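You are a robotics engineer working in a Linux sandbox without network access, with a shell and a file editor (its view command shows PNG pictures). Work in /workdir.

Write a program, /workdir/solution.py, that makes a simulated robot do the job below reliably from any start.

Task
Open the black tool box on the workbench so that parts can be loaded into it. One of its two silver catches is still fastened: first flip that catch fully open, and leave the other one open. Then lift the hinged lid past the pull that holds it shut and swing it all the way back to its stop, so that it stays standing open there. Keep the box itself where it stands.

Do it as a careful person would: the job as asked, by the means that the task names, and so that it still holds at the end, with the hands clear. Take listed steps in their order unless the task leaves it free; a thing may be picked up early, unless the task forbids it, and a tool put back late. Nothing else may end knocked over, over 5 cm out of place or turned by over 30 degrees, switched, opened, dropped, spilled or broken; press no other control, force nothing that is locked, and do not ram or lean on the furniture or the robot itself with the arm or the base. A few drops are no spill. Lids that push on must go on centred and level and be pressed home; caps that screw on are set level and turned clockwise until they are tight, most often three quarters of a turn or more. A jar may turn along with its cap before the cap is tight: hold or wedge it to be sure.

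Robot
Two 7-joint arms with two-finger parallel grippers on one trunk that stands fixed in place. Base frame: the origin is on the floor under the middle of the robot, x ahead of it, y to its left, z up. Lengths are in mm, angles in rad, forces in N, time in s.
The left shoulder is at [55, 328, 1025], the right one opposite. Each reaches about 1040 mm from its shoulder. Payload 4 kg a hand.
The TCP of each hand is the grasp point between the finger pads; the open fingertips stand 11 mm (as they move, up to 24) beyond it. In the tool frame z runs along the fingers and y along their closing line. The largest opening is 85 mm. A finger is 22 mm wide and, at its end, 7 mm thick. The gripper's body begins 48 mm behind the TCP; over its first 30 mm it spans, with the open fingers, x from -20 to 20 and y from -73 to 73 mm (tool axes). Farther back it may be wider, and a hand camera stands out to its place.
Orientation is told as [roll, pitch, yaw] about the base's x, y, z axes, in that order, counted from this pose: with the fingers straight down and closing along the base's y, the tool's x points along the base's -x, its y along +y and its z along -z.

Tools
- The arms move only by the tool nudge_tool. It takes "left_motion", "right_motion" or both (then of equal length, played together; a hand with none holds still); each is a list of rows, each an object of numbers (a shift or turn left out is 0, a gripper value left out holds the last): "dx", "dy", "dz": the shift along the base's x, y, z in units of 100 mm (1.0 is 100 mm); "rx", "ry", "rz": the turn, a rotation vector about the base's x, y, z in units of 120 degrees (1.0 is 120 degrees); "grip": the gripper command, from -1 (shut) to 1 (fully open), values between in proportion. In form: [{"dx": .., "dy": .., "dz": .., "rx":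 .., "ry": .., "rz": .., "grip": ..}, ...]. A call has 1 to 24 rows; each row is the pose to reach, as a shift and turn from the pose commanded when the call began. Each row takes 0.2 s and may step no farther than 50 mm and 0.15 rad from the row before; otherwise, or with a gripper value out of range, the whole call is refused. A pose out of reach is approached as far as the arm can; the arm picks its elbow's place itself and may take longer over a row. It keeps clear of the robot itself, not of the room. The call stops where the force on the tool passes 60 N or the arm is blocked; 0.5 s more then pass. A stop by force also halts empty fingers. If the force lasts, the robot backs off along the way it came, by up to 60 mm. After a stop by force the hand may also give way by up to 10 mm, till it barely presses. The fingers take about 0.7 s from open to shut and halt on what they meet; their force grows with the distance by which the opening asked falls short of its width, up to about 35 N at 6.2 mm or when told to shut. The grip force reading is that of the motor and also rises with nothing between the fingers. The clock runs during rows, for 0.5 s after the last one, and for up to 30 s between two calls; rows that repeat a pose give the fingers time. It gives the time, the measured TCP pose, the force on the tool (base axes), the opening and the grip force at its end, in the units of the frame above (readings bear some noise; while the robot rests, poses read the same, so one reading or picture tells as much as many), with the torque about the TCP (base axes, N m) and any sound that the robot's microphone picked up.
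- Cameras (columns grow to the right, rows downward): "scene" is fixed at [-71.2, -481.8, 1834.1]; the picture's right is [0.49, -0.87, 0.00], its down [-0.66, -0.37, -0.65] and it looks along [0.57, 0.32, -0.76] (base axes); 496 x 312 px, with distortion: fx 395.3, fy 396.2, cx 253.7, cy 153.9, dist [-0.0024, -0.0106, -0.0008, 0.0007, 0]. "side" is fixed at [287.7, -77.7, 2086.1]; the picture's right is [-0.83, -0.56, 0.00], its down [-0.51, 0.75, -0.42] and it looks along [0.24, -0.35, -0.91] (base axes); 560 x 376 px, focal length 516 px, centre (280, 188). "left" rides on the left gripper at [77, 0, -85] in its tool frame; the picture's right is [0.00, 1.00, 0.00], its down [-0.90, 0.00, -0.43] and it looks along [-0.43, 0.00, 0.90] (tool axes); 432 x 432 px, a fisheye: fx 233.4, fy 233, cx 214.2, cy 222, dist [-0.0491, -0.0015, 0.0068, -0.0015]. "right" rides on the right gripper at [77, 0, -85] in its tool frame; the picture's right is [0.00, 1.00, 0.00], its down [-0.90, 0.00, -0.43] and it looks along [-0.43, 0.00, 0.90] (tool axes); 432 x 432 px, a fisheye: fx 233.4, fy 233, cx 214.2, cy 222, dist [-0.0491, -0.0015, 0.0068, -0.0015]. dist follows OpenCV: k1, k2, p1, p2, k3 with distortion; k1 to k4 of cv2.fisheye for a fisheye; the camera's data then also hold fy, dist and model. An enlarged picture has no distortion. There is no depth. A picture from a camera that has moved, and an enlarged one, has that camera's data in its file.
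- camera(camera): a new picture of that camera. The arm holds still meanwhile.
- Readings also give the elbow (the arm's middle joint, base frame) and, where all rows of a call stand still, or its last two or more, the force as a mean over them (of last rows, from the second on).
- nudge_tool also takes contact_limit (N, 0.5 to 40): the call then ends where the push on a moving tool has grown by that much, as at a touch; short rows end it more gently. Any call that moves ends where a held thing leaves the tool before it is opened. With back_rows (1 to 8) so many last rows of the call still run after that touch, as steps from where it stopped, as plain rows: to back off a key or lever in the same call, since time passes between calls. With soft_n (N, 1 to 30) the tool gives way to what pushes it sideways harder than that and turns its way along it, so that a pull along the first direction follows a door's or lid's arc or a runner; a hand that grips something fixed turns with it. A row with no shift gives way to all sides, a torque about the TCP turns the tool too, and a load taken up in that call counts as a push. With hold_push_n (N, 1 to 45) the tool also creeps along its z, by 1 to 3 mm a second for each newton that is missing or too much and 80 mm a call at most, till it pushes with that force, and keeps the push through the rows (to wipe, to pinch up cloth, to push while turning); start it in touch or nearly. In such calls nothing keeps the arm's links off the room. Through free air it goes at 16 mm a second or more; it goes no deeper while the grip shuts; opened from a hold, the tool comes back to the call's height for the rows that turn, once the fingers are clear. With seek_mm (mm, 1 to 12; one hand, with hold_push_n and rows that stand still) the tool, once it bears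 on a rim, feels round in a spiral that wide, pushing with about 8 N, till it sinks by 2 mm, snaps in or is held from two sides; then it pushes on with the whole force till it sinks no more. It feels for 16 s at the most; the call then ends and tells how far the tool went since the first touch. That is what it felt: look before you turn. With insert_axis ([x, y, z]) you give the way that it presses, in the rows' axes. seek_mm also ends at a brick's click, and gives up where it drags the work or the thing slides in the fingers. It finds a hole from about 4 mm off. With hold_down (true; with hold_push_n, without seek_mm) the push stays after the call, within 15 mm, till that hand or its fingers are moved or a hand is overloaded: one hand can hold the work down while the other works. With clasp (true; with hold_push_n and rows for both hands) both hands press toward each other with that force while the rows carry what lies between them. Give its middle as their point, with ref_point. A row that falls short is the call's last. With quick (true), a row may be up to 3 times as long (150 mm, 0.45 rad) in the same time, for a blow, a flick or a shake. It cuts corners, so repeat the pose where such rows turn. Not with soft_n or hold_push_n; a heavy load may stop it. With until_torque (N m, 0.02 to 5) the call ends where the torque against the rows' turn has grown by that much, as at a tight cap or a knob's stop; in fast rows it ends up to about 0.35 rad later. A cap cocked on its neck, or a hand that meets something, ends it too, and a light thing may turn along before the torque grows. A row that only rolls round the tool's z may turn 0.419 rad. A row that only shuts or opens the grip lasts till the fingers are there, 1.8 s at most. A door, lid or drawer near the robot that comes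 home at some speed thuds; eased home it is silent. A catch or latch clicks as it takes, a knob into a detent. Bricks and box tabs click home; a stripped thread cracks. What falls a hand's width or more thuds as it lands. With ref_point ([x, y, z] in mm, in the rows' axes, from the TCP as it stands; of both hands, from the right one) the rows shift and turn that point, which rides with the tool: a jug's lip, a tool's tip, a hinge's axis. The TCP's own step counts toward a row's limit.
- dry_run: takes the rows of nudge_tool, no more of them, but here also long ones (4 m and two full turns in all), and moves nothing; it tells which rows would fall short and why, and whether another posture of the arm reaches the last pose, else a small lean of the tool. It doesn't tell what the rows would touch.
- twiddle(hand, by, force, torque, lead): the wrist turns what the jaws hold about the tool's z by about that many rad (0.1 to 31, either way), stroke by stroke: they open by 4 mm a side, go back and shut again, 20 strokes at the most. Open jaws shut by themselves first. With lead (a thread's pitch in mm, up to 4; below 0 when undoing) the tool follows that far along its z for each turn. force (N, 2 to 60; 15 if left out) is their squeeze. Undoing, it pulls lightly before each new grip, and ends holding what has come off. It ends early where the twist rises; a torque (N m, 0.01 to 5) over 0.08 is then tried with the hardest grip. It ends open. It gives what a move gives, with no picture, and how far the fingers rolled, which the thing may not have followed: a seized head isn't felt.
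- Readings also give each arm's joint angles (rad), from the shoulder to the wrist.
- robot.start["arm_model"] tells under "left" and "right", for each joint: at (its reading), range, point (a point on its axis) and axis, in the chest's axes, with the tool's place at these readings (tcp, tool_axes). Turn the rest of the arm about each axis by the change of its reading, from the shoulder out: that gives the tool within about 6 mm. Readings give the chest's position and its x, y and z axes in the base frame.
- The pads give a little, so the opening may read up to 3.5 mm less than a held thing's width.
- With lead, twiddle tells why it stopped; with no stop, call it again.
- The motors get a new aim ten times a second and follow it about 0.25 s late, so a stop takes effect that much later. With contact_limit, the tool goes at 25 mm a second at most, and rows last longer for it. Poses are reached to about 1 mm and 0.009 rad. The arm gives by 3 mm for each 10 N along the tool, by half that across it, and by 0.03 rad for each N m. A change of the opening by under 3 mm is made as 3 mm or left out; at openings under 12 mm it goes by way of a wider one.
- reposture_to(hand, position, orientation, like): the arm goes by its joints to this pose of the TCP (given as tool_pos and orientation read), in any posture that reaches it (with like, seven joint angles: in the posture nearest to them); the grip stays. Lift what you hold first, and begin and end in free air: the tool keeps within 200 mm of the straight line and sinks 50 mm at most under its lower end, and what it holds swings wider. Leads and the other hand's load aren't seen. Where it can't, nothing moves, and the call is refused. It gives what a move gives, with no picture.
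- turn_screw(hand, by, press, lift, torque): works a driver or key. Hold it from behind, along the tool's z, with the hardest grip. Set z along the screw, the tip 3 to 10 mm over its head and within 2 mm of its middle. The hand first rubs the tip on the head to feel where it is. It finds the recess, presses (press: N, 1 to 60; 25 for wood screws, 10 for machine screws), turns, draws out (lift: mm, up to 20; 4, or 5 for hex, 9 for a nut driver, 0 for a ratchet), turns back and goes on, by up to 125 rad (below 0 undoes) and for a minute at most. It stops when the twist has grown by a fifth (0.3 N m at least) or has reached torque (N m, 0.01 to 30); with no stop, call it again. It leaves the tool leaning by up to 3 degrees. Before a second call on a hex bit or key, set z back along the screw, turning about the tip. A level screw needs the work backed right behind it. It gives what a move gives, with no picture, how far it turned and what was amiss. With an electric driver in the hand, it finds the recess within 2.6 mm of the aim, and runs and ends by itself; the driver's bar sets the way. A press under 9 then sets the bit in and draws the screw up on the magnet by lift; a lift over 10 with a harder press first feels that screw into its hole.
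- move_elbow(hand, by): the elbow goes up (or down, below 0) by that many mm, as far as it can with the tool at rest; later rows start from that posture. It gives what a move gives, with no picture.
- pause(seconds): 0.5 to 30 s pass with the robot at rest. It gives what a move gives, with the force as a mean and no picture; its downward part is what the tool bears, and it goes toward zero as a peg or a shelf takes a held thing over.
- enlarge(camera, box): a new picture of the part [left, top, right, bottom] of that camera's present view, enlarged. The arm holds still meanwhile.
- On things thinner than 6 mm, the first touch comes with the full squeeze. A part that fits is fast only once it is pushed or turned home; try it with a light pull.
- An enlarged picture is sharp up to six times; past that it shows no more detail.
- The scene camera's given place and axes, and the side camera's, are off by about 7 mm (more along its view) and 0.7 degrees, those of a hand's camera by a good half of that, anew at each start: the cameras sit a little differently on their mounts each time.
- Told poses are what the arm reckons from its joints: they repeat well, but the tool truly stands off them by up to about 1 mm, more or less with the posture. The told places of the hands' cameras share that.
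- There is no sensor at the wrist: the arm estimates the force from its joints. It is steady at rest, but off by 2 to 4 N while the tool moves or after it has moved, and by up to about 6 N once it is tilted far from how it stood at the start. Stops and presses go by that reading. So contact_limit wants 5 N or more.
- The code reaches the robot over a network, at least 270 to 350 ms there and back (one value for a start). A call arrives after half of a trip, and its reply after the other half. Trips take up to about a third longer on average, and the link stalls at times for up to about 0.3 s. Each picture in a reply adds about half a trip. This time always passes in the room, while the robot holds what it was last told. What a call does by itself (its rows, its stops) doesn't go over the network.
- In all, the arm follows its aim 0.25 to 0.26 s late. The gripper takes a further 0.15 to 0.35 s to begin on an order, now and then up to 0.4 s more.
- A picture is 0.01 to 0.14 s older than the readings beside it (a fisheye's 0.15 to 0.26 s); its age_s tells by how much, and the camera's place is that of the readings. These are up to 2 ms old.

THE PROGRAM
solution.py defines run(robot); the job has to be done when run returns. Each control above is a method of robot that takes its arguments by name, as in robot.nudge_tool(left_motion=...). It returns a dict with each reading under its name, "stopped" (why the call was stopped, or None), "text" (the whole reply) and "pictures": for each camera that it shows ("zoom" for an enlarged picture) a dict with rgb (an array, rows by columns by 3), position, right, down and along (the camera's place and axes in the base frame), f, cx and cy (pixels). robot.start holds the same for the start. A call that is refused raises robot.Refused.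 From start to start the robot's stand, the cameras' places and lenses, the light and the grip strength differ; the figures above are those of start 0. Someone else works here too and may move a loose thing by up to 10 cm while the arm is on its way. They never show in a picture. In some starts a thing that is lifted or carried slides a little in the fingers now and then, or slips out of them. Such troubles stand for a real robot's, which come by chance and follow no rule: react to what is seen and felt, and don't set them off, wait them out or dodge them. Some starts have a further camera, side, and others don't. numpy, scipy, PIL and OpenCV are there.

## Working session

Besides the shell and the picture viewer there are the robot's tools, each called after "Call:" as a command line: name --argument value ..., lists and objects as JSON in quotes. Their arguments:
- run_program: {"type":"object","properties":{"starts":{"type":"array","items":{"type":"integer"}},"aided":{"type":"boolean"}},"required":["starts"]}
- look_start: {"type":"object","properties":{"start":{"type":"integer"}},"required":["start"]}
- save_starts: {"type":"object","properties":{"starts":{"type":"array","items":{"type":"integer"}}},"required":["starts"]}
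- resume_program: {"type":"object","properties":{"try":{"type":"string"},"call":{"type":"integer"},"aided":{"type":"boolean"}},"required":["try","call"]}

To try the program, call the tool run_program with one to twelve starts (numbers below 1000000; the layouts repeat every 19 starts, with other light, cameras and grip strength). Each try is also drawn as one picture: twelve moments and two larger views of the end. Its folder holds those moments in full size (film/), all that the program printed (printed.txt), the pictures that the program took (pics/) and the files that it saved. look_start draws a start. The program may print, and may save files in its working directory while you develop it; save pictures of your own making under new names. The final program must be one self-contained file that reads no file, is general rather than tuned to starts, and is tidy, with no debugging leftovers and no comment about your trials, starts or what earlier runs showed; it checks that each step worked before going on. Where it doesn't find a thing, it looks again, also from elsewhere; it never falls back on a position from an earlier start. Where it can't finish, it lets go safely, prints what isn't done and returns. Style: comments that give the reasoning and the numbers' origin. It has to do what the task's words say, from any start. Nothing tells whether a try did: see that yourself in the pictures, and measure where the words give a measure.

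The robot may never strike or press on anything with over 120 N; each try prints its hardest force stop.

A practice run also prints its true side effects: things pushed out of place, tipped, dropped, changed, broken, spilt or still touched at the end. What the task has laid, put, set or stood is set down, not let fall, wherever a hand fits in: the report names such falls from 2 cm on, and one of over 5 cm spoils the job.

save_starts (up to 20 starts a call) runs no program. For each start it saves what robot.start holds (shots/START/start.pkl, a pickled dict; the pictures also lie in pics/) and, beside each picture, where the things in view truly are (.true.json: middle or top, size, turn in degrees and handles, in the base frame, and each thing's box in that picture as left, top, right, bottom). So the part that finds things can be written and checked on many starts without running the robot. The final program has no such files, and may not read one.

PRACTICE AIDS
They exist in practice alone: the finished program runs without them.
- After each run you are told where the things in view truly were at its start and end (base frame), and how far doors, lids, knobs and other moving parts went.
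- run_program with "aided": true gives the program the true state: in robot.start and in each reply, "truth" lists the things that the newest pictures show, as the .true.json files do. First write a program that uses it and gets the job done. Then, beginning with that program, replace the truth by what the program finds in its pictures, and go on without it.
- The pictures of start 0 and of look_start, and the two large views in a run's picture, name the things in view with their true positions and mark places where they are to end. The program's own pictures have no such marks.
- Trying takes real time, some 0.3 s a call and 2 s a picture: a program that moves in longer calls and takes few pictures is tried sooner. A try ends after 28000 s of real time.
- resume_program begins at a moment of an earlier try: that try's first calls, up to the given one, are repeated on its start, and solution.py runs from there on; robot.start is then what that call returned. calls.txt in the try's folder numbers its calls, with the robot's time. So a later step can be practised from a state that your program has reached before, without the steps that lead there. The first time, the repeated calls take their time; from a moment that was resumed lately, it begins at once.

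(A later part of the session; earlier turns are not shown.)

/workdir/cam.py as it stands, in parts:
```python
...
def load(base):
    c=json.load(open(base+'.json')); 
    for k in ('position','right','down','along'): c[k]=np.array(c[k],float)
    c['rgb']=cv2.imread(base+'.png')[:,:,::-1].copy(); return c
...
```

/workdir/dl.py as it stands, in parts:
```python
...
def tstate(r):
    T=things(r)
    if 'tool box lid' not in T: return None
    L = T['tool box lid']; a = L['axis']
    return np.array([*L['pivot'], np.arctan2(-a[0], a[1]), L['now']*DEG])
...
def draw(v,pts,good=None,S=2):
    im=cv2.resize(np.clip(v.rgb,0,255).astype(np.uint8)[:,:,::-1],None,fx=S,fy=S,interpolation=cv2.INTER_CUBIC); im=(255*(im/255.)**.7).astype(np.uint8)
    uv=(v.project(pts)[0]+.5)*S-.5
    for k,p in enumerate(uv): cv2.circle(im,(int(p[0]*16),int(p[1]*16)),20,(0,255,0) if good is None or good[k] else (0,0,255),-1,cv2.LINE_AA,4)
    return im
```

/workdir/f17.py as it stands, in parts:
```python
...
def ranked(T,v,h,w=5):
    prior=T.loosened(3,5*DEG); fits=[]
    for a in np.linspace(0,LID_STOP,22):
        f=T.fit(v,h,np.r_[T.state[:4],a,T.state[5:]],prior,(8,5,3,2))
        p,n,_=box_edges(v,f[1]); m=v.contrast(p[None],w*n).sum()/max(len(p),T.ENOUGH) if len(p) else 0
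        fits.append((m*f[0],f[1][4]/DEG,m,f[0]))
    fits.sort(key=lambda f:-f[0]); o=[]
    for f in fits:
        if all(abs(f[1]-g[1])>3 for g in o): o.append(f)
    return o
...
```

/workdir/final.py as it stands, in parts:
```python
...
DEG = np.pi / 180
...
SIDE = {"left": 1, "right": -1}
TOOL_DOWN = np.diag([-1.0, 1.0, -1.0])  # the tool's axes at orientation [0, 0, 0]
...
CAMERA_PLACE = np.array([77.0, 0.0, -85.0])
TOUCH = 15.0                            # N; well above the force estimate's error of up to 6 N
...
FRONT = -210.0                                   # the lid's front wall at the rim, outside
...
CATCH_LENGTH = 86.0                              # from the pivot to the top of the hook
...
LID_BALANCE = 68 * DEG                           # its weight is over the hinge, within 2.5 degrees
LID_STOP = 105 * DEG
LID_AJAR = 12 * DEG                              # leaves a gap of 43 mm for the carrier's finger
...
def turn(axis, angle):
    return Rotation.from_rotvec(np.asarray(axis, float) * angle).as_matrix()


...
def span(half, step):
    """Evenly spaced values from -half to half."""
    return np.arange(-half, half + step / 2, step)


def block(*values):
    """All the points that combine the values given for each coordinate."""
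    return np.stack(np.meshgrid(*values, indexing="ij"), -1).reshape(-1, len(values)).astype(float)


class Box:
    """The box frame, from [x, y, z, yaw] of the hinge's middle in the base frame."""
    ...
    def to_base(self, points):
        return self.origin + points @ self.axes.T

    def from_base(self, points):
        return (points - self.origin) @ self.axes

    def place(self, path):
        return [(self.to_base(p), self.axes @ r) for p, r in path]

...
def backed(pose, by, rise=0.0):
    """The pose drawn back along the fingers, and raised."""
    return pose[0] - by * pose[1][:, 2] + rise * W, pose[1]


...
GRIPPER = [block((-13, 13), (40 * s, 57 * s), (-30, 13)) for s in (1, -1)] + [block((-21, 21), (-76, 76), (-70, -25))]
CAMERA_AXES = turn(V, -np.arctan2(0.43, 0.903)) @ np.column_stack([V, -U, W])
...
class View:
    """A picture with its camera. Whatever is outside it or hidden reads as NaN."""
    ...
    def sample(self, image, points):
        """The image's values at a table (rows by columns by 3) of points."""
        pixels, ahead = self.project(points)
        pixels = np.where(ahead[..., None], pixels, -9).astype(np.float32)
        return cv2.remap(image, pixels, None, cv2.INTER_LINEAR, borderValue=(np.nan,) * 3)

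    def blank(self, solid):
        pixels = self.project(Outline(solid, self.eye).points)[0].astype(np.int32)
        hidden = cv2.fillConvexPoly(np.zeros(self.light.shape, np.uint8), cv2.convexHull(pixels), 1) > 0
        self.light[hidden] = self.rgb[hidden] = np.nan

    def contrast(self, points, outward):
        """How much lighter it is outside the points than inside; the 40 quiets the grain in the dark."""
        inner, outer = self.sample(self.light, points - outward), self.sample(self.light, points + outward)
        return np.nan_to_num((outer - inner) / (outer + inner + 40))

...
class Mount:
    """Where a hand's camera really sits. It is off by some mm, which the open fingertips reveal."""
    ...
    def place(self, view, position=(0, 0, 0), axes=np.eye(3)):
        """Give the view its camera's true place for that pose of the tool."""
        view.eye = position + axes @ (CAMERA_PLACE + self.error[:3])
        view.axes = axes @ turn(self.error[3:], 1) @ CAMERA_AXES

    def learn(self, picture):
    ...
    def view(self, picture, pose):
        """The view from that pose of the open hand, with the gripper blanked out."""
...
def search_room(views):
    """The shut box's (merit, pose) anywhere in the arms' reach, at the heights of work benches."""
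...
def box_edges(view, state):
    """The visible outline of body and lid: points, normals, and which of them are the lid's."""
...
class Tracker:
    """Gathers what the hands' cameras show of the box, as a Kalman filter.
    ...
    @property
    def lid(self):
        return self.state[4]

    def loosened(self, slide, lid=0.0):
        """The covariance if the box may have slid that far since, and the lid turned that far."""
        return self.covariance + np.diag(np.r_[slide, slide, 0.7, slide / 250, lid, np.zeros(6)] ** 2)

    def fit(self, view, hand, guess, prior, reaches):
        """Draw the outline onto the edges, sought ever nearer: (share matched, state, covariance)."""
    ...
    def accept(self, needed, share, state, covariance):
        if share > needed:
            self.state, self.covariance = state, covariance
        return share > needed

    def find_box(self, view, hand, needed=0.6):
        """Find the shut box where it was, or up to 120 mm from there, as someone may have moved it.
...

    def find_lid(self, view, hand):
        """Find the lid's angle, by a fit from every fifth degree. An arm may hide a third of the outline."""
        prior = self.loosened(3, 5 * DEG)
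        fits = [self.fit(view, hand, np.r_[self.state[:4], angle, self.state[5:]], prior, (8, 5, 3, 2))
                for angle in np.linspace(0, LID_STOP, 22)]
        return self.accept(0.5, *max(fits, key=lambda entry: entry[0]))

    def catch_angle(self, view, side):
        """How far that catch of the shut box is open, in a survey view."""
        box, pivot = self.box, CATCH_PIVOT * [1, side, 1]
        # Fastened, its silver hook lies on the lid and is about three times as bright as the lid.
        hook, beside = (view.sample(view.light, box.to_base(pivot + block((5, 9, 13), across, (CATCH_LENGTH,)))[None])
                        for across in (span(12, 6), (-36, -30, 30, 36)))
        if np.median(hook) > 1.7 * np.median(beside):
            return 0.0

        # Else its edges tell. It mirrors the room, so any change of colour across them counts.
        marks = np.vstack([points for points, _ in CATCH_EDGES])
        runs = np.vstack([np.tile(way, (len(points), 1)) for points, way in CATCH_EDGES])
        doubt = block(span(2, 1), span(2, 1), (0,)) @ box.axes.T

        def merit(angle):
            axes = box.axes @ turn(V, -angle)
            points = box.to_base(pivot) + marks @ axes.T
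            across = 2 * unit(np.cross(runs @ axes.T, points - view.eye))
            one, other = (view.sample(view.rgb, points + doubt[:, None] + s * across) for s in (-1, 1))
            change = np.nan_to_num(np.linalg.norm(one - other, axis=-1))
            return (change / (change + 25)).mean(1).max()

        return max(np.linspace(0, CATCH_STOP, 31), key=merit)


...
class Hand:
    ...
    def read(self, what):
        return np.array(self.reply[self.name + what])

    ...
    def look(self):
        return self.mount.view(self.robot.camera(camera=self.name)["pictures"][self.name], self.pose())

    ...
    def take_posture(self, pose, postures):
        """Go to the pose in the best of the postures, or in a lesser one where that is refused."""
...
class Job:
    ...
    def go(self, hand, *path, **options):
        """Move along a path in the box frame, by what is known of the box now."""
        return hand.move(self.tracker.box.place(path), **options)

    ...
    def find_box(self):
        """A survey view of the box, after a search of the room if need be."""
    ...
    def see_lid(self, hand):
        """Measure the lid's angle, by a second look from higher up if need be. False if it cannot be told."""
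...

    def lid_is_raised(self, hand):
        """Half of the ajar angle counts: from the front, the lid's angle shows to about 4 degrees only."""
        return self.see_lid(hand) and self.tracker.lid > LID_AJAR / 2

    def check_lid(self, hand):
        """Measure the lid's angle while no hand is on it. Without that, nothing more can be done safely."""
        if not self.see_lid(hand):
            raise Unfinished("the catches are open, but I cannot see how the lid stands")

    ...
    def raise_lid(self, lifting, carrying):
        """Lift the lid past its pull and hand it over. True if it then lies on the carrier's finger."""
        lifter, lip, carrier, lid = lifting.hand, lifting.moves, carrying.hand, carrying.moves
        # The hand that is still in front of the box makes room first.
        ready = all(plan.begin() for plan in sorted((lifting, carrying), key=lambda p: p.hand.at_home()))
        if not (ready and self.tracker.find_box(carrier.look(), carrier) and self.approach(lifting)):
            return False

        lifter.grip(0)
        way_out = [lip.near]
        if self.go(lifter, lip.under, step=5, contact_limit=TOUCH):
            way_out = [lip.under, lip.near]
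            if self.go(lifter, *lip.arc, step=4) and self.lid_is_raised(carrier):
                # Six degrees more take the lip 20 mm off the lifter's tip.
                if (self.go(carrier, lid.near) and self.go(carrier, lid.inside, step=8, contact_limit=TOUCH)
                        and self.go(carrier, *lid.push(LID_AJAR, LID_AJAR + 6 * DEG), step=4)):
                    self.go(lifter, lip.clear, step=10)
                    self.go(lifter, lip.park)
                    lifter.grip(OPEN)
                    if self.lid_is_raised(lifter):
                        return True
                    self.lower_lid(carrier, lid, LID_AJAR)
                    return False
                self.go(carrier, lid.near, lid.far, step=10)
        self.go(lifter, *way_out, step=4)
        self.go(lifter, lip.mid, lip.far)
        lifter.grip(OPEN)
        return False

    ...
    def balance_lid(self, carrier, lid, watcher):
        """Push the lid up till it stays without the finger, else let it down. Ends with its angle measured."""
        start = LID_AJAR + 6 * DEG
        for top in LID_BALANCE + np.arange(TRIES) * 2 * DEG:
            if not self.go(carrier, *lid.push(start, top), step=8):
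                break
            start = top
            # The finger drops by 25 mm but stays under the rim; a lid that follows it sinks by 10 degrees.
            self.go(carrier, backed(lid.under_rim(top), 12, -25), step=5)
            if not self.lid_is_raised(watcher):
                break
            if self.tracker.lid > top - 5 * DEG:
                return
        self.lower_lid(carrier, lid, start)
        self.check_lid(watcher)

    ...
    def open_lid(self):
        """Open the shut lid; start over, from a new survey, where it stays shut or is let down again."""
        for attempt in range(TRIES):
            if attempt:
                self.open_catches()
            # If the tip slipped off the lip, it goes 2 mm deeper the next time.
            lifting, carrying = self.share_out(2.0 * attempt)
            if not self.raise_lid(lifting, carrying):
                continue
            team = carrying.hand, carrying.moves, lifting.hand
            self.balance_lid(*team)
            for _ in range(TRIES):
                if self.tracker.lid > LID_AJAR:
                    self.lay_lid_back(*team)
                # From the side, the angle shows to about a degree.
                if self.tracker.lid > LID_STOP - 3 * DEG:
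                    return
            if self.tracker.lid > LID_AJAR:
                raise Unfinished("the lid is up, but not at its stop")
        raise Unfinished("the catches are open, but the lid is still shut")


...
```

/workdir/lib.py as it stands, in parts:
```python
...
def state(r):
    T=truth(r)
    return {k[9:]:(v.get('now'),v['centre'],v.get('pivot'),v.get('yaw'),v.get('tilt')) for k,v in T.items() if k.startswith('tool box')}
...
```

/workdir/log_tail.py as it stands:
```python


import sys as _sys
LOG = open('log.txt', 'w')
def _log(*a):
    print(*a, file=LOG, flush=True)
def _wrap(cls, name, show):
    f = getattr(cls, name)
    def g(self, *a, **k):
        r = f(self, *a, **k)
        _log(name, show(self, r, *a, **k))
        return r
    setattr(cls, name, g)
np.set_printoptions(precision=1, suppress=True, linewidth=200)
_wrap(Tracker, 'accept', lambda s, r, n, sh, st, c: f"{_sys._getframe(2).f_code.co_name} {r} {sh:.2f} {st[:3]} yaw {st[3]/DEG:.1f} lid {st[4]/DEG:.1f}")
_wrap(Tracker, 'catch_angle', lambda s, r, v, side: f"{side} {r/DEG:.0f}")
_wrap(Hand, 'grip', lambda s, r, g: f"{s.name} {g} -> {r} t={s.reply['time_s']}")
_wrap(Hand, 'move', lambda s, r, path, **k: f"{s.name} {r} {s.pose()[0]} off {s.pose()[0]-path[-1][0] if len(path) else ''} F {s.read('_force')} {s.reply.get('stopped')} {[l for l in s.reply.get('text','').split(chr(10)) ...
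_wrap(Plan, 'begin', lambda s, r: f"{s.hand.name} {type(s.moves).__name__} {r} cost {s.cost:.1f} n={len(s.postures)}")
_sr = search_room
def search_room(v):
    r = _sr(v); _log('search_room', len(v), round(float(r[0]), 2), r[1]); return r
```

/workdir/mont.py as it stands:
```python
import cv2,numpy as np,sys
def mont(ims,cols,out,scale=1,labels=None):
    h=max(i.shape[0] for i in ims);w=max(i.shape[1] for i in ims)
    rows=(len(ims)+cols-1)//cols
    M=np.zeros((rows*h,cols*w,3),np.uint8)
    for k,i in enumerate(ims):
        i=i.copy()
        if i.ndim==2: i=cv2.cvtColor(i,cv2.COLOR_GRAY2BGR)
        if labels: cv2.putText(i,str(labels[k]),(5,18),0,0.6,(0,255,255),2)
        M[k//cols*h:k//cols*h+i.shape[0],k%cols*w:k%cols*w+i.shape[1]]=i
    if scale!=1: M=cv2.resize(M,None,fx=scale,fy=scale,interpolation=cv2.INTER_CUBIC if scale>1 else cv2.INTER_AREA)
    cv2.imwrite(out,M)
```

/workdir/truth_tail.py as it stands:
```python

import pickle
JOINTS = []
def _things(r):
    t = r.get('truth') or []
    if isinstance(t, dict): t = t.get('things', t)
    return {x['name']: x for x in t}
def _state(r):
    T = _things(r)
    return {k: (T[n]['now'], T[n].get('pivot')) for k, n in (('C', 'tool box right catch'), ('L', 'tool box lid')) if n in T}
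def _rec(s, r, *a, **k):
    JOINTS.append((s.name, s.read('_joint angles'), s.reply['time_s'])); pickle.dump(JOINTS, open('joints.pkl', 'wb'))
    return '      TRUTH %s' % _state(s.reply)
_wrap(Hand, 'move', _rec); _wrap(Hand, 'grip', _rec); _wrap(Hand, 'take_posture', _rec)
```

```bash
cd /workdir && python3 - <<'EOF'
s=open('f17.py').read()
s=s.replace("m=v.contrast(p[None],w*n).sum()/max(len(p),T.ENOUGH) if len(p) else 0","m=np.nansum(v.sample(v.light,(p+w*n)[None])-v.sample(v.light,(p-w*n)[None]))/max(len(p),T.ENOUGH)/100 if len(p) else 0")
open('f18.py','w').write(s)
EOF
python3 f18.py runs/009_start[3-8]
```

```text
3 lid_far   -0.0 :   0.5(0.99,0.80)   4.5(0.85,0.75)  18.2(0.28,0.40) | shifted   0.6   0.3   0.7   0.1
3 ajar      12.0 :  12.0(0.99,0.84)   9.0(0.89,0.70)  17.6(0.81,0.72) | shifted  12.0  12.1  12.1  11.9
3 taken     17.9 :  18.6(0.67,0.68)  11.8(0.67,0.63)  26.0(0.56,0.61) | shifted  19.2  18.5  19.2  17.5
3 balance   68.2 :  68.4(0.71,0.79)  59.5(0.63,0.68)  52.9(0.61,0.66) | shifted  68.6  68.4  69.0  68.4
3 end      105.0 : 105.7(0.87,0.86)  99.4(0.82,0.79)  96.1(0.80,0.77) | shifted 106.3 105.4 106.5 105.1
4 lid_far   -0.0 :   2.7(0.98,0.86)  30.0(0.35,0.43)  20.0(0.34,0.44) | shifted   7.9   0.7   6.6  -6.2
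4 ajar      12.2 :  10.1(1.05,0.85)  13.2(1.05,0.83)  20.2(1.04,0.79) | shifted  12.0  13.5  22.7  12.6
4 taken     18.0 :  18.0(1.10,0.73)  14.4(1.00,0.63)  23.6(0.92,0.67) | shifted  17.8  17.9  17.9  17.8
4 balance   68.3 :  68.4(1.14,0.80)  52.5(0.97,0.75)  61.5(1.00,0.72) | shifted  68.3  68.1  68.4  68.1
4 end      105.0 : 105.9(1.26,0.82)  95.8(1.15,0.75)  81.6(1.08,0.77) | shifted 106.0 105.4 106.5 104.7
5 lid_far   -0.0 :   2.1(1.00,0.88)  30.4(0.48,0.49)  24.7(0.46,0.47) | shifted   1.0   1.6   6.2  -2.0
5 ajar      12.2 :  10.8(1.01,0.84)   7.4(1.00,0.83)  29.5(0.50,0.43) | shifted   9.7  11.3  18.4   9.0
5 taken     17.8 :  17.7(1.16,0.72)  23.6(0.98,0.72)  12.7(0.96,0.56) | shifted  17.8  17.8  18.0  16.6
5 balance   68.4 :  68.0(1.13,0.82)  52.4(0.96,0.78)  61.8(0.99,0.70) | shifted  68.0  68.1  67.9  67.8
5 end      105.0 : 105.1(1.38,0.87)  95.4(1.26,0.78)  86.7(1.20,0.77) | shifted 106.1 105.6 106.4 105.2
6 lid_far   -0.0 :   0.4(0.92,0.82)  17.5(0.32,0.38)  22.1(0.29,0.38) | shifted   0.5   0.3   0.6   0.2
6 ajar      12.5 :  12.9(1.02,0.82)  17.5(0.85,0.71)  54.1(0.24,0.34) | shifted  12.8  12.9  13.0  13.0
6 taken     17.7 :  19.0(0.69,0.68)  11.8(0.68,0.62)  26.5(0.61,0.58) | shifted  19.5  18.4  19.2  18.4
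6 balance   67.8 :  68.5(0.91,0.81) 114.4(0.89,0.71)  83.9(0.76,0.64) | shifted  68.5  68.7  68.6  68.6
6 end      105.0 : 104.9(1.11,0.88)  94.3(1.02,0.77)  86.8(0.97,0.77) | shifted 105.2 104.7 105.5 104.6
7 lid_far   -0.0 :   2.2(0.98,0.86)  29.9(0.40,0.49)  19.8(0.40,0.48) | shifted   2.1   0.3   8.4  -2.7
7 ajar      12.5 :  15.2(1.05,0.87)   9.7(1.04,0.86)  20.4(1.04,0.81) | shifted  10.1  13.0  18.8  12.0
7 taken     17.8 :  17.8(1.13,0.78)  23.6(0.92,0.65)  12.7(0.96,0.57) | shifted  17.7  17.7  17.6  17.2
7 balance   68.2 :  68.5(1.08,0.82)  74.2(1.01,0.71)  52.5(0.92,0.77) | shifted  68.6  68.3  68.4  68.0
7 end      105.0 : 105.9(1.24,0.87)  96.3(1.14,0.79)  87.1(1.09,0.76) | shifted 106.3 105.7 107.2 105.8
8 lid_far   -0.0 :   1.2(0.93,0.86)  29.9(0.41,0.48)  25.1(0.40,0.46) | shifted   3.4   0.6   6.5  -5.3
8 ajar      12.4 :   8.5(0.98,0.87)  11.9(0.98,0.86)  29.3(0.48,0.49) | shifted   8.9  10.7  12.5   9.4
8 taken     17.6 :  17.6(1.15,0.71)  23.5(0.96,0.70)  12.5(0.93,0.58) | shifted  18.0  17.8  18.1  17.4
8 balance   68.6 :  68.7(1.10,0.80)  52.8(0.90,0.75) 108.7(0.99,0.64) | shifted  68.5  68.6  68.6  68.6
8 end      105.0 : 104.7(1.34,0.86)  95.0(1.22,0.79)  87.9(1.18,0.81) | shifted 105.3 104.8 105.7 104.5
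```

```bash
cd /workdir && cat > f19.py <<'EOF'
exec(open('final.py').read()+open('dl.py').read())
import sys,copy,time
class H:
    def __init__(s,n): s.side=SIDE[n]; s.mount=Mount()
    def pose(s): return s.p
rows=[]
for path in sys.argv[1:]:
    D=pickle.load(open(path+'/dump.pkl','rb')); st=D[0]['reply']; hands={n:H(n) for n in SIDE}
    for n in SIDE: hands[n].mount.learn(st['pictures'][n])
    T=Tracker(tstate(st)[:4]); lifter=[e['cam'] for e in D if e['tag']=='lip_mid'][0]; ims=[]
    for d in D:
        if d['cam'] not in SIDE: continue
        h=hands[d['cam']]; h.p=d['pose']; tag=d['tag']
        isbox=tag in('survey','catch_far','catch_mid','catch_near','lid_far','lip_far','lip_mid')
        islid=(tag in('lid_far','ajar') and d['cam']!=lifter)
        if not (isbox or islid): continue
        v=h.mount.view(d['reply']['pictures'][d['cam']],h.p); t=tstate(d['reply'])
        if isbox: T.find_box(v,h)
        if islid:
            for a in ((0,) if tag=='lid_far' else (0,12)):
                tilt = slice(5, 8) if h.side > 0 else slice(8, 11)
                h.mount.place(v,h.p[0],h.p[1]@turn(T.state[tilt],1))
                p,n,_=box_edges(v,np.r_[T.state[:4],a*DEG]); ims.append(draw(v,p)[:640,100:760])
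    rows.append(np.hstack(ims))
cv2.imwrite('/tmp/m.png',np.vstack(rows))
EOF
python3 f19.py runs/009_start8
```

```text
<string>:963: RuntimeWarning: invalid value encountered in cast
```

View /tmp/m.png

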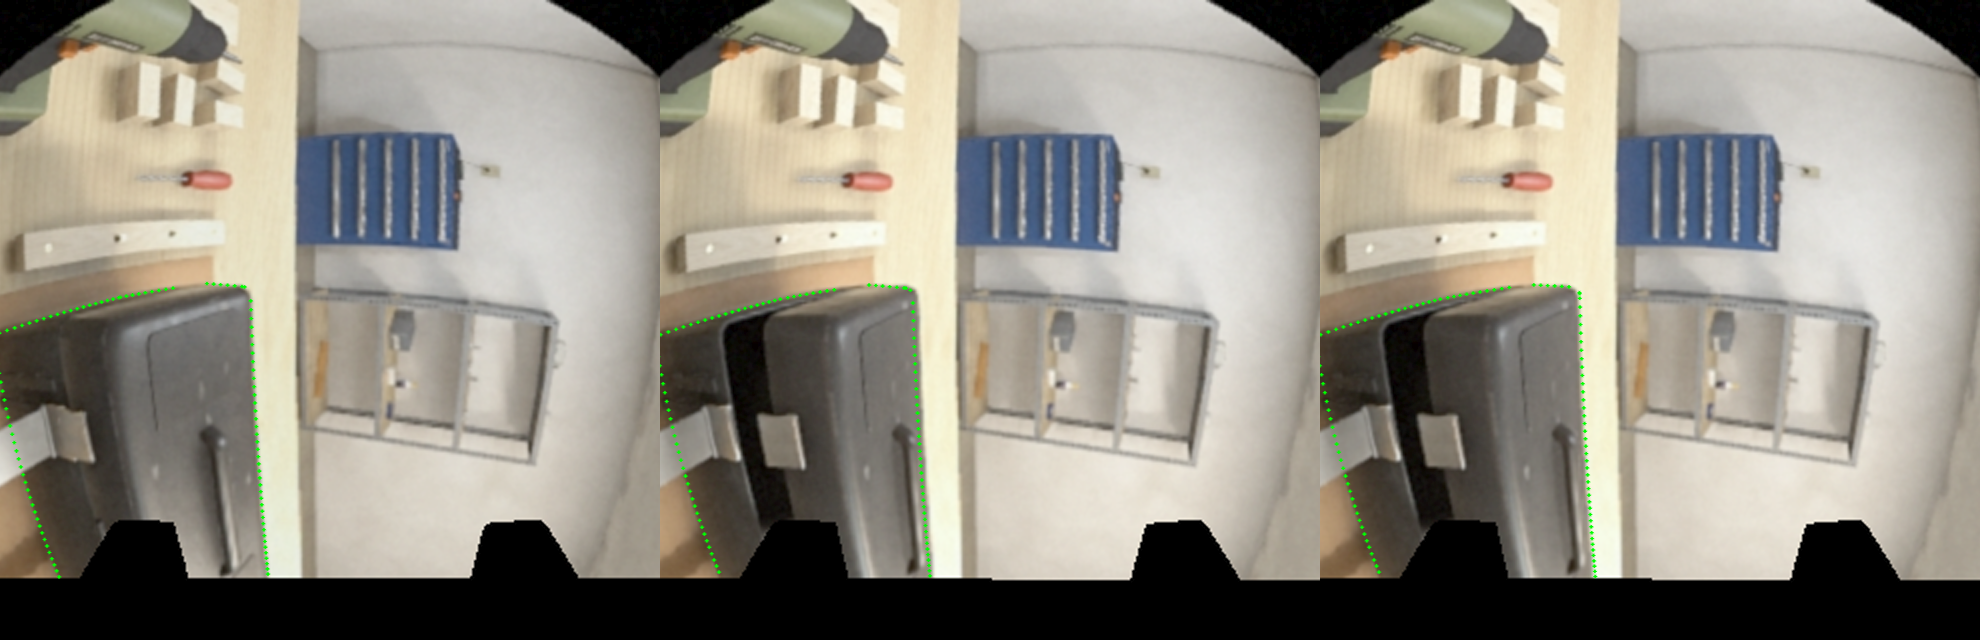

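```bash
cd /workdir && cat > f20.py <<'EOF'
exec(open('final.py').read())
import sys,json,glob
from PIL import Image
for path in sys.argv[1:]:
    s=int(path.split('start')[-1])%19
    box=Box([706,-460,928,0] if s in(0,3,6) else [895,174,928,45*DEG] if s in (1,4,7,9,11,13,15,17) else [931,209,928,45*DEG])
    o=[]
    for f in sorted(glob.glob(path+'/pics/*_left.png')+glob.glob(path+'/pics/*_right.png')):
        pic=json.load(open(f[:-4]+'.json')); pic['rgb']=np.array(Image.open(f).convert('RGB')); name=f.split('_')[-1][:-4]
        v=View(pic); e=box.from_base(v.eye)
        if not (e[0]<-400 and 120<e[2]<330 and abs(e[1])>100 and int(f.split('/')[-1][:3])>30): continue
        eye,axes=v.eye,v.axes; v.eye,v.axes=CAMERA_PLACE,CAMERA_AXES
        for part in GRIPPER: v.blank(part)
        v.eye,v.axes=eye,axes
        along=SIDE[name]*np.arange(40,181,5)
        gap,wall=(v.sample(v.rgb,box.to_base(block((FRONT,),along,h))[None]).mean(-1) for h in (np.arange(10,31,4),np.arange(-30,-9,4)))
        o.append(f"{f.split('/')[-1][:5]} {np.nanmedian(gap):.0f}/{np.nanmedian(wall):.0f}={np.nanmedian(gap)/np.nanmedian(wall):.2f}[{np.isfinite(gap).mean():.1f}]")
    print(path[5:],' '.join(o))
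EOF
python3 f20.py runs/008* runs/009* runs/010* runs/011* runs/019* runs/012* runs/013* 2>&1 | grep -v Warn | cut -c1-330
```

```text
008_start0 035_l 33/32=1.04[0.9] 061_l 5/27=0.17[1.0] 071_l 51/35=1.48[1.0] 088_l 64/32=2.04[1.0]
008_start1 033_l 32/34=0.94[0.9] 050_l 5/37=0.15[0.9] 061_r 8/31=0.25[1.0] 071_r 36/29=1.23[1.0] 088_r 47/32=1.48[1.0]
008_start2 033_l 25/25=1.00[0.9] 050_l 2/22=0.11[0.9] 061_r 3/29=0.11[1.0] 071_r 38/33=1.18[1.0] 087_r 41/32=1.28[1.0]
009_start3 047_l 22/30=0.73[0.9] 073_l 3/34=0.10[1.0] 083_l 35/32=1.08[1.0] 099_l 45/40=1.13[1.0]
009_start4 046_l 20/28=0.70[1.0] 063_l 4/28=0.13[0.9] 074_r 5/33=0.14[1.0] 084_r 39/35=1.10[1.0] 100_r 42/33=1.29[1.0]
009_start5 046_l 36/49=0.75[0.9] 063_l 6/44=0.12[0.9] 074_r 5/39=0.13[1.0] 084_r 45/38=1.21[1.0] 100_r 55/41=1.35[1.0]
009_start6 047_l 38/43=0.89[0.9] 073_l 5/33=0.14[1.0] 083_l 59/41=1.43[1.0] 099_l 77/38=2.05[1.0]
009_start7 046_l 29/28=1.04[1.0] 063_l 4/29=0.13[1.0] 074_r 7/46=0.15[1.0] 084_r 51/45=1.13[1.0] 100_r 55/46=1.20[1.0]
009_start8 046_l 27/31=0.88[1.0] 063_l 4/35=0.12[0.9] 074_r 14/43=0.33[1.0] 084_r 48/37=1.28[1.0] 100_r 62/41=1.51[1.0]
010_start19 042_l 51/54=0.94[0.9] 064_l 7/42=0.18[1.0] 069_l 72/47=1.56[1.0] 082_l 93/45=2.07[1.0]
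010_start20 039_l 29/30=0.95[0.9] 053_l 4/30=0.13[1.0] 063_r 6/42=0.14[1.0] 068_r 51/50=1.01[1.0] 081_r 58/49=1.18[1.0]
010_start21 039_l 25/27=0.91[1.0] 053_l 3/24=0.11[1.0] 063_r 4/29=0.14[1.0] 068_r 30/26=1.12[1.0] 081_r 34/26=1.29[1.0]
011_start0 
011_start1 
011_start2 
019_start0 041_l 34/33=1.03[0.9] 062_l 5/29=0.18[1.0] 067_l 51/35=1.48[1.0] 080_l 61/29=2.13[1.0]
019_start6 041_l 40/42=0.95[0.8] 063_l 5/33=0.14[1.0] 068_l 54/37=1.46[1.0] 081_l 72/34=2.15[1.0]
012_start3 
012_start4 047_l 22/31=0.71[1.0] 061_l 4/30=0.13[1.0] 070_r 4/30=0.13[1.0]
012_start5 045_l 31/43=0.73[0.9] 061_l 32/42=0.76[0.9] 074_l 29/39=0.75[0.9] 087_l 4/37=0.11[0.9] 095_r 4/33=0.12[1.0] 100_r 49/36=1.37[1.0] 102_r 49/36=1.36[1.0]
013_start3 051_l 17/24=0.72[1.0] 078_l 20/28=0.70[0.9] 097_l 2/22=0.10[1.0] 102_l 25/25=1.01[1.0] 105_l 28/27=1.03[1.0] 109_l 31/31=1.00[1.0] 112_l 28/28=1.00[1.0] 118_l 30/34=0.89[1.0] 128_l 35/38=0.93[1.0] 138_l 34/36=0.94[1.0] 150_l 37/45=0.81[1.0]
013_start4 042_l 19/27=0.69[1.0] 056_l 3/27=0.12[1.0] 065_r 4/28=0.13[1.0] 076_r 30/28=1.08[1.0] 086_r 34/31=1.10[1.0] 098_r 46/36=1.29[1.0]
013_start5 042_l 31/43=0.72[0.9] 056_l 5/39=0.12[0.9] 065_r 4/30=0.12[1.0] 076_r 32/33=0.95[1.0] 085_l 33/44=0.75[1.0] 097_l 6/17=0.33[1.0] 106_r 4/35=0.11[1.0] 110_r 41/33=1.23[1.0] 122_r 47/33=1.39[1.0]
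```

```bash
cd /workdir && sed -i 's/if not (e\[0\]<-400 and 120<e\[2\]<330 and abs(e\[1\])>100 and/if not (e[0]<-330 and 120<e[2]<330 and abs(e[1])>100 and/; s/np.nanmedian(\([a-z]*\))/np.nanpercentile(\1,25)/g' f20.py && python3 f20.py runs/008* runs/009* runs/010* runs/019* runs/012* runs/013* 2>&1 | grep -v Warn | sed 's/ [0-9]*\/[0-9]*=/ /g; s/\[[0-9.]*\]//g' | cut -c1-260
```

```text
008_start0 033_r 1.21 035_l 0.94 041_l 1.02 050_r 0.10 061_l 0.17 071_l 1.81 088_l 2.33
008_start1 033_l 0.93 050_l 0.13 061_r 0.11 071_r 1.31 088_r 1.56
008_start2 033_l 0.99 050_l 0.08 061_r 0.09 071_r 1.10 087_r 1.22
009_start3 035_r 1.03 045_r 1.21 047_l 0.78 053_l 0.96 062_r 0.10 073_l 0.10 083_l 1.40 099_l 1.65
009_start4 035_r 0.99 046_l 0.82 063_l 0.11 074_r 0.12 084_r 0.82 100_r 0.93
009_start5 039_r 1.35 046_l 0.85 063_l 0.13 074_r 0.13 084_r 1.26 100_r 1.38
009_start6 035_r 1.06 045_r 1.36 047_l 0.89 053_l 1.06 062_r 0.16 073_l 0.15 083_l 1.81 099_l 2.16
009_start7 035_r 1.01 046_l 1.04 063_l 0.10 074_r 0.15 084_r 1.22 100_r 1.27
009_start8 040_r 1.38 046_l 0.94 063_l 0.11 074_r 0.22 084_r 1.48 100_r 1.69
010_start19 040_r 1.18 042_l 0.89 045_l 1.07 054_r 0.10 064_l 0.17 069_l 1.85 082_l 2.19
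010_start20 039_l 0.95 053_l 0.11 063_r 0.15 068_r 0.90 081_r 1.02
010_start21 039_l 0.94 053_l 0.10 063_r 0.11 068_r 0.91 081_r 0.97
019_start0 039_r 1.24 041_l 0.93 044_l 1.04 053_r 0.10 062_l 0.16 067_l 1.80 080_l 2.45
019_start6 039_r 1.38 041_l 0.91 044_l 0.94 053_r 0.14 063_l 0.14 068_l 1.81 081_l 2.19
012_start3 
012_start4 047_l 0.82 061_l 0.12 070_r 0.10
012_start5 045_l 0.87 061_l 0.89 074_l 0.87 087_l 0.10 095_r 0.10 100_r 1.30 102_r 1.33
013_start3 048_r 1.23 051_l 0.75 054_l 1.00 064_r 1.19 076_r 1.24 078_l 0.76 081_l 0.87 089_r 0.09 097_l 0.08 102_l 0.97 105_l 0.93 109_l 1.11 112_l 1.09 118_l 1.00 128_l 1.05 138_l 1.05 150_l 0.98
013_start4 042_l 0.81 056_l 0.10 065_r 0.07 076_r 0.98 086_r 0.97 098_r 1.13
013_start5 042_l 0.88 056_l 0.11 065_r 0.11 076_r 1.11 085_l 0.87 097_l 0.82 106_r 0.10 110_r 1.22 122_r 1.32
```

```bash
cd /workdir && python3 - <<'EOF'
s=open('final.py').read()
def rep(a,b):
    global s
    assert s.count(a)==1,(s.count(a),a)
    s=s.replace(a,b)
old=s[s.index('    def find_lid(self'):s.index('    def catch_angle(self')]
rep(old,'''    def find_lid(self, view, hand):
        """Find the lid's angle by a fit from every fifth degree. An arm may hide a third of the outline."""
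        prior, fits = self.loosened(3, 5 * DEG), []
        for angle in np.linspace(0, LID_STOP, 22):
            share, state, covariance = self.fit(view, hand, np.r_[self.state[:4], angle, self.state[5:]],
                                                prior, (8, 5, 3, 2))
            if share:
                # A fit may also settle on the rim's inner edges, but the step in light is smaller there.
                points, normals, _ = box_edges(view, state)
                inner, outer = view.sample(view.light, np.stack([points - 4 * normals, points + 4 * normals]))
                fits.append((share * np.nansum(outer - inner) / len(points), share, state, covariance))
        return bool(fits) and self.accept(0.5, *max(fits, key=lambda entry: entry[0])[1:])

    def gap_shows(self, view, side):
        """Whether the lid is ajar, seen on that half of the box. From the front, its outline hardly tells."""
        # Just over the rim, the gap has a fifth of the light of the wall under it, and a shut lid has
        # about as much as that wall. The lower quartile leaves out the catches and other bright spots.
        strips = (block((FRONT,), side * np.arange(40, 181, 5), middle + span(10, 4)) for middle in (20, -20))
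        over, under = (np.nanpercentile(view.sample(view.rgb, self.box.to_base(s)[None]).mean(-1), 25) for s in strips)
        return over < 0.45 * under

''')
rep('''    def lid(self):
        return self.state[4]
''','''    def lid(self):
        return self.state[4]

    @property
    def lid_is_up(self):
        """With no hand on it, the lid is either shut or beyond its balance."""
        return self.lid > LID_BALANCE / 2
''')
old=s[s.index('    def lid_is_raised(self'):s.index('    def check_lid(self')]
rep(old,'')
rep("and self.lid_is_raised(carrier):","and self.tracker.gap_shows(carrier.look(), carrier.side):")
rep("if self.lid_is_raised(lifter):","if self.tracker.gap_shows(lifter.look(), lifter.side):")
rep("if not self.lid_is_raised(watcher):","if not (self.see_lid(watcher) and self.tracker.lid_is_up):")
s=s.replace("if self.tracker.lid > LID_AJAR:","if self.tracker.lid_is_up:")
open('final.py','w').write(s)
EOF
grep -n "LID_AJAR\|lid_is" final.py; awk 'length>115{print FILENAME":"FNR": "length}' final.py; cat fault2.py
```

```text
45:LID_AJAR = 12 * DEG                              # leaves a gap of 43 mm for the carrier's finger
183:        self.arc = [(turn(V, a) @ corner + to_tcp, r) for a in np.linspace(0, LID_AJAR, 13)]
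196:        self.inside = backed(self.under_rim(LID_AJAR), 0, -12)
199:        self.route = [self.far, self.near, self.inside, *self.push(LID_AJAR, LID_BALANCE)[::4],
473:    def lid_is_up(self):
866:                        and self.go(carrier, *lid.push(LID_AJAR, LID_AJAR + 6 * DEG), step=4)):
872:                    self.lower_lid(carrier, lid, LID_AJAR)
888:        start = LID_AJAR + 6 * DEG
895:            if not (self.see_lid(watcher) and self.tracker.lid_is_up):
931:                if self.tracker.lid_is_up:
936:            if self.tracker.lid_is_up:
final.py:251: 118
final.py:331: 121
final.py:537: 119
final.py:544: 118
final.py:648: 116
final.py:714: 116
final.py:908: 117

F = set()
def once(k):
    if k in F:
        F.discard(k); _log('### FAULT', k); return True
    return False
_so = Job.share_out
Job.share_out = lambda self, d: _so(self, -18 if once('A') else d)
_bl = Job.balance_lid
def _b(self, *a):
    global LID_BALANCE
    keep = LID_BALANCE
    if once('B'): LID_BALANCE = 62 * DEG
    elif once('C'): LID_BALANCE = 74 * DEG
    if once('F'):
        def blind(h):
            del self.see_lid; return False
        self.see_lid = blind
    r = _bl(self, *a); LID_BALANCE = keep; self.__dict__.pop('see_lid', None); _log('balance', r)
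    return r
Job.balance_lid = _b
_ll = Job.lay_lid_back
def _l(self, *a):
    if once('D'):
        g = a[0].grip
        def fake(gap):
            if gap == 0: del a[0].grip; return 0.0
            return g(gap)
        a[0].grip = fake
    return _ll(self, *a)
Job.lay_lid_back = _l
_sr2 = search_room
def search_room(v):
    r = _sr2(v)
    return (0.0, None) if once('E') else r
_fc = Job.flip_catch
def _f(self, *a):
    if once('G'): self.tracker.state[:2] += (-30, 70)
    return _fc(self, *a)
Job.flip_catch = _f
_run = run
def run(robot):
    x = _things(robot.start)['tool box lid']['pivot'][0]
    F.update(PLAN[0 if x < 800 else 1 if x < 910 else 2])
    _run(robot)
```

```bash
cd /workdir && for n in 251 331 537 544 648 714 908; do sed -n "$((n-1)),$((n+1))p" final.py; echo ---; done; awk 'length>110' final.py | wc -l
cat > f21.py <<'EOF'
import pickle,glob,time
exec(open('final.py').read())
for s in range(19):
    st=pickle.load(open(f'shots/{s}/start.pkl','rb'))
    t=np.array([706,-460,928,0] if s in(0,3,6) else [895,174,928,45*DEG] if s in (1,4,7,9,11,13,15,17) else [931,209,928,45*DEG])
    o=f'{s:2d}'
    for names in (['scene'],['scene','side']):
        t0=time.time(); m,p=search_room([View(st['pictures'][n]) for n in names]); d=p-t
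        o+=f' | {m:.2f} {np.round(d[:3])} {d[3]/DEG:.0f} {time.time()-t0:.1f}s'
    print(o,flush=True)
EOF
python3 f21.py
```

```text
PADS = [block((-11, 11), (42.9 * s, 49.9 * s), (-26, 11)) for s in (1, -1)]
GRIPPER = [block((-13, 13), (40 * s, 57 * s), (-30, 13)) for s in (1, -1)] + [block((-21, 21), (-76, 76), (-70, -25))]
CAMERA_AXES = turn(V, -np.arctan2(0.43, 0.903)) @ np.column_stack([V, -U, W])
---
        inner, outer = light[:, 1:-9], light[:, 9:-1]
        merit = steepest * np.nan_to_num((outer - inner) / (outer + inner + 40)) * (1 - 0.4 * (steps[5:-5] / reach) ** 2)
        rows, i = np.arange(len(points)), merit.argmax(1) + 1
---
        strips = (block((FRONT,), side * np.arange(40, 181, 5), middle + span(10, 4)) for middle in (20, -20))
        over, under = (np.nanpercentile(view.sample(view.rgb, self.box.to_base(s)[None]).mean(-1), 25) for s in strips)
        return over < 0.45 * under
---
        # Fastened, its silver hook lies on the lid and is about three times as bright as the lid.
        hook, beside = (view.sample(view.light, box.to_base(pivot + block((5, 9, 13), across, (CATCH_LENGTH,)))[None])
                        for across in (span(12, 6), (-36, -30, 30, 36)))
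---
    def pose(self):
        return self.read("_tool_pos"), Rotation.from_euler("xyz", self.read("_orientation")).as_matrix() @ TOOL_DOWN

---
    def begin(self):
        return np.isfinite(self.cost) and self.hand.take_posture(self.box.place([self.moves.far])[0], self.postures)

---
            grasp = lid.astride(angle)
            if self.go(carrier, backed(grasp, 40), step=10) and self.go(carrier, grasp, step=8, contact_limit=TOUCH):
                carrier.grip(20)
---
15
 0 | 0.28 [20.  8. -3.] 1 2.5s | 0.24 [ 1.  2. 12.] -0 5.0s
 1 | 0.31 [-5. -1.  2.] 1 2.5s | 0.32 [-3.  6. -3.] 0 5.7s
 2 | 0.35 [ 3. 20. -3.] -0 2.4s | 0.33 [ 3.  3. 12.] -0 6.3s
 3 | 0.30 [  1.   8. -43.] 1 2.5s | 0.29 [ -7.  -3. -13.] -0 5.9s
 4 | 0.41 [ 9.  3. -8.] 1 2.9s | 0.35 [ 9. -1. -3.] 1 8.7s
 5 | 0.34 [ -3.  -7. -18.] 1 2.3s | 0.25 [ -1.  -8. -13.] 3 7.2s
 6 | 0.31 [ 6. 10. -3.] -0 2.1s | 0.26 [-11.  10.  12.] -0 5.7s
 7 | 0.39 [-11.  13.   2.] -0 2.6s | 0.30 [-6. 17. -3.] -0 6.1s
 8 | 0.34 [-13.   4. -13.] -0 2.5s | 0.24 [-10.  -7.   2.] 1 5.6s
 9 | 0.34 [  6.  25. -23.] -0 2.4s | 0.31 [ 6.  5. -3.] -0 6.5s
10 | 0.35 [ -6.  13. -28.] 0 2.3s | 0.27 [-3. -3. -8.] 1 6.1s
11 | 0.36 [14.  0. -8.] -0 2.7s | 0.32 [ 6.  1. -3.] -0 6.5s
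12 | 0.32 [ 10.  10. -23.] 1 2.3s | 0.32 [16. -5. -8.] -0 6.7s
13 | 0.37 [-6.  4.  7.] -1 3.1s | 0.32 [-3.  5.  7.] -0 7.0s
14 | 0.36 [  3.   7. -18.] -0 2.0s | 0.25 [ 11.  23. -33.] -0 5.4s
15 | 0.33 [ 14.  21. -13.] -0 2.0s | 0.26 [2. 1. 2.] -0 5.3s
16 | 0.37 [  7.  29. -28.] -0 2.6s | 0.33 [12.  3.  2.] -0 6.0s
17 | 0.32 [-16.  20. -13.] 0 2.3s | 0.29 [-3. -7.  7.] -0 5.3s
18 | 0.34 [10.  9. -3.] 1 2.3s | 0.30 [11. -3.  2.] 1 7.1s
```

```bash
cd /workdir && python3 - <<'EOF'
s=open('final.py').read()
def rep(a,b):
    global s
    assert s.count(a)==1,(s.count(a),a)
    s=s.replace(a,b)
rep('''GRIPPER = [block((-13, 13), (40 * s, 57 * s), (-30, 13)) for s in (1, -1)] + [block((-21, 21), (-76, 76), (-70, -25))]
''','''GRIPPER = [block((-13, 13), (40, 57), (-30, 13)), block((-13, 13), (-40, -57), (-30, 13)),
           block((-21, 21), (-76, 76), (-70, -25))]
''')
rep('''        merit = steepest * np.nan_to_num((outer - inner) / (outer + inner + 40)) * (1 - 0.4 * (steps[5:-5] / reach) ** 2)
''','''        nearness = 1 - 0.4 * (steps[5:-5] / reach) ** 2
        merit = steepest * nearness * np.nan_to_num((outer - inner) / (outer + inner + 40))
''')
rep('''        strips = (block((FRONT,), side * np.arange(40, 181, 5), middle + span(10, 4)) for middle in (20, -20))
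        over, under = (np.nanpercentile(view.sample(view.rgb, self.box.to_base(s)[None]).mean(-1), 25) for s in strips)
''','''        strip = self.box.to_base(block((FRONT,), side * np.arange(40, 181, 5), span(10, 4)))
        colours = view.sample(view.rgb, np.stack([strip + 20 * W, strip - 20 * W]))
        over, under = np.nanpercentile(colours.mean(-1), 25, axis=1)
''')
rep('''        hook, beside = (view.sample(view.light, box.to_base(pivot + block((5, 9, 13), across, (CATCH_LENGTH,)))[None])
                        for across in (span(12, 6), (-36, -30, 30, 36)))
''','''        spots = (block((5, 9, 13), across, (CATCH_LENGTH,)) for across in (span(12, 6), (-36, -30, 30, 36)))
        hook, beside = (view.sample(view.light, box.to_base(pivot + points)[None]) for points in spots)
''')
rep('''        return self.read("_tool_pos"), Rotation.from_euler("xyz", self.read("_orientation")).as_matrix() @ TOOL_DOWN
''','''        axes = Rotation.from_euler("xyz", self.read("_orientation")).as_matrix() @ TOOL_DOWN
        return self.read("_tool_pos"), axes
''')
rep('''        return np.isfinite(self.cost) and self.hand.take_posture(self.box.place([self.moves.far])[0], self.postures)
''','''        far = self.box.place([self.moves.far])[0]
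        return np.isfinite(self.cost) and self.hand.take_posture(far, self.postures)
''')
rep('''            if self.go(carrier, backed(grasp, 40), step=10) and self.go(carrier, grasp, step=8, contact_limit=TOUCH):
''','''            if (self.go(carrier, backed(grasp, 40), step=10)
                    and self.go(carrier, grasp, step=8, contact_limit=TOUCH)):
''')
open('final.py','w').write(s)
EOF
awk 'length>110{print FNR": "length": "$0}' final.py
(cat final.py log_tail.py truth_tail.py fault2.py; echo "PLAN=['AC','FD','AB']") > solution.py; python3 -c "exec(open('solution.py').read())" && echo ok
```

```text
152: 115:         self.route = [self.far, self.near, self.grasp, *self.arc[2::3], self.off(self.arc[-1]), self.mid, self.far]
326: 111:         light = self.sample(self.light, points[:, None] + (pixel[:, None] * normals)[:, None] * steps[:, None])
375: 113:         points, normals = np.vstack([line.points for line in lines]), np.vstack([line.normals for line in lines])
413: 113:             contrast = view.contrast(middles[:, None] + marks * BOX_HALF @ axes.T, 0.7 * margin * faces @ axes.T)
432: 113:     dark = [view.sample(view.light, middles[None])[0] < 0.5 * np.nanpercentile(view.light, 90) for view in views]
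501: 111:         return np.sum(np.abs(offsets - slopes @ step) < 1.5) / max(len(points), self.ENOUGH), state, covariance
713: 115:         rated = [(*hand.kinematics.rate(box, moves.route, hand.read("_joint angles")), moves) for moves in options]
892: 111:         """Push the lid up till it stays without the finger, else let it down. Ends with its angle measured."""
ok
```

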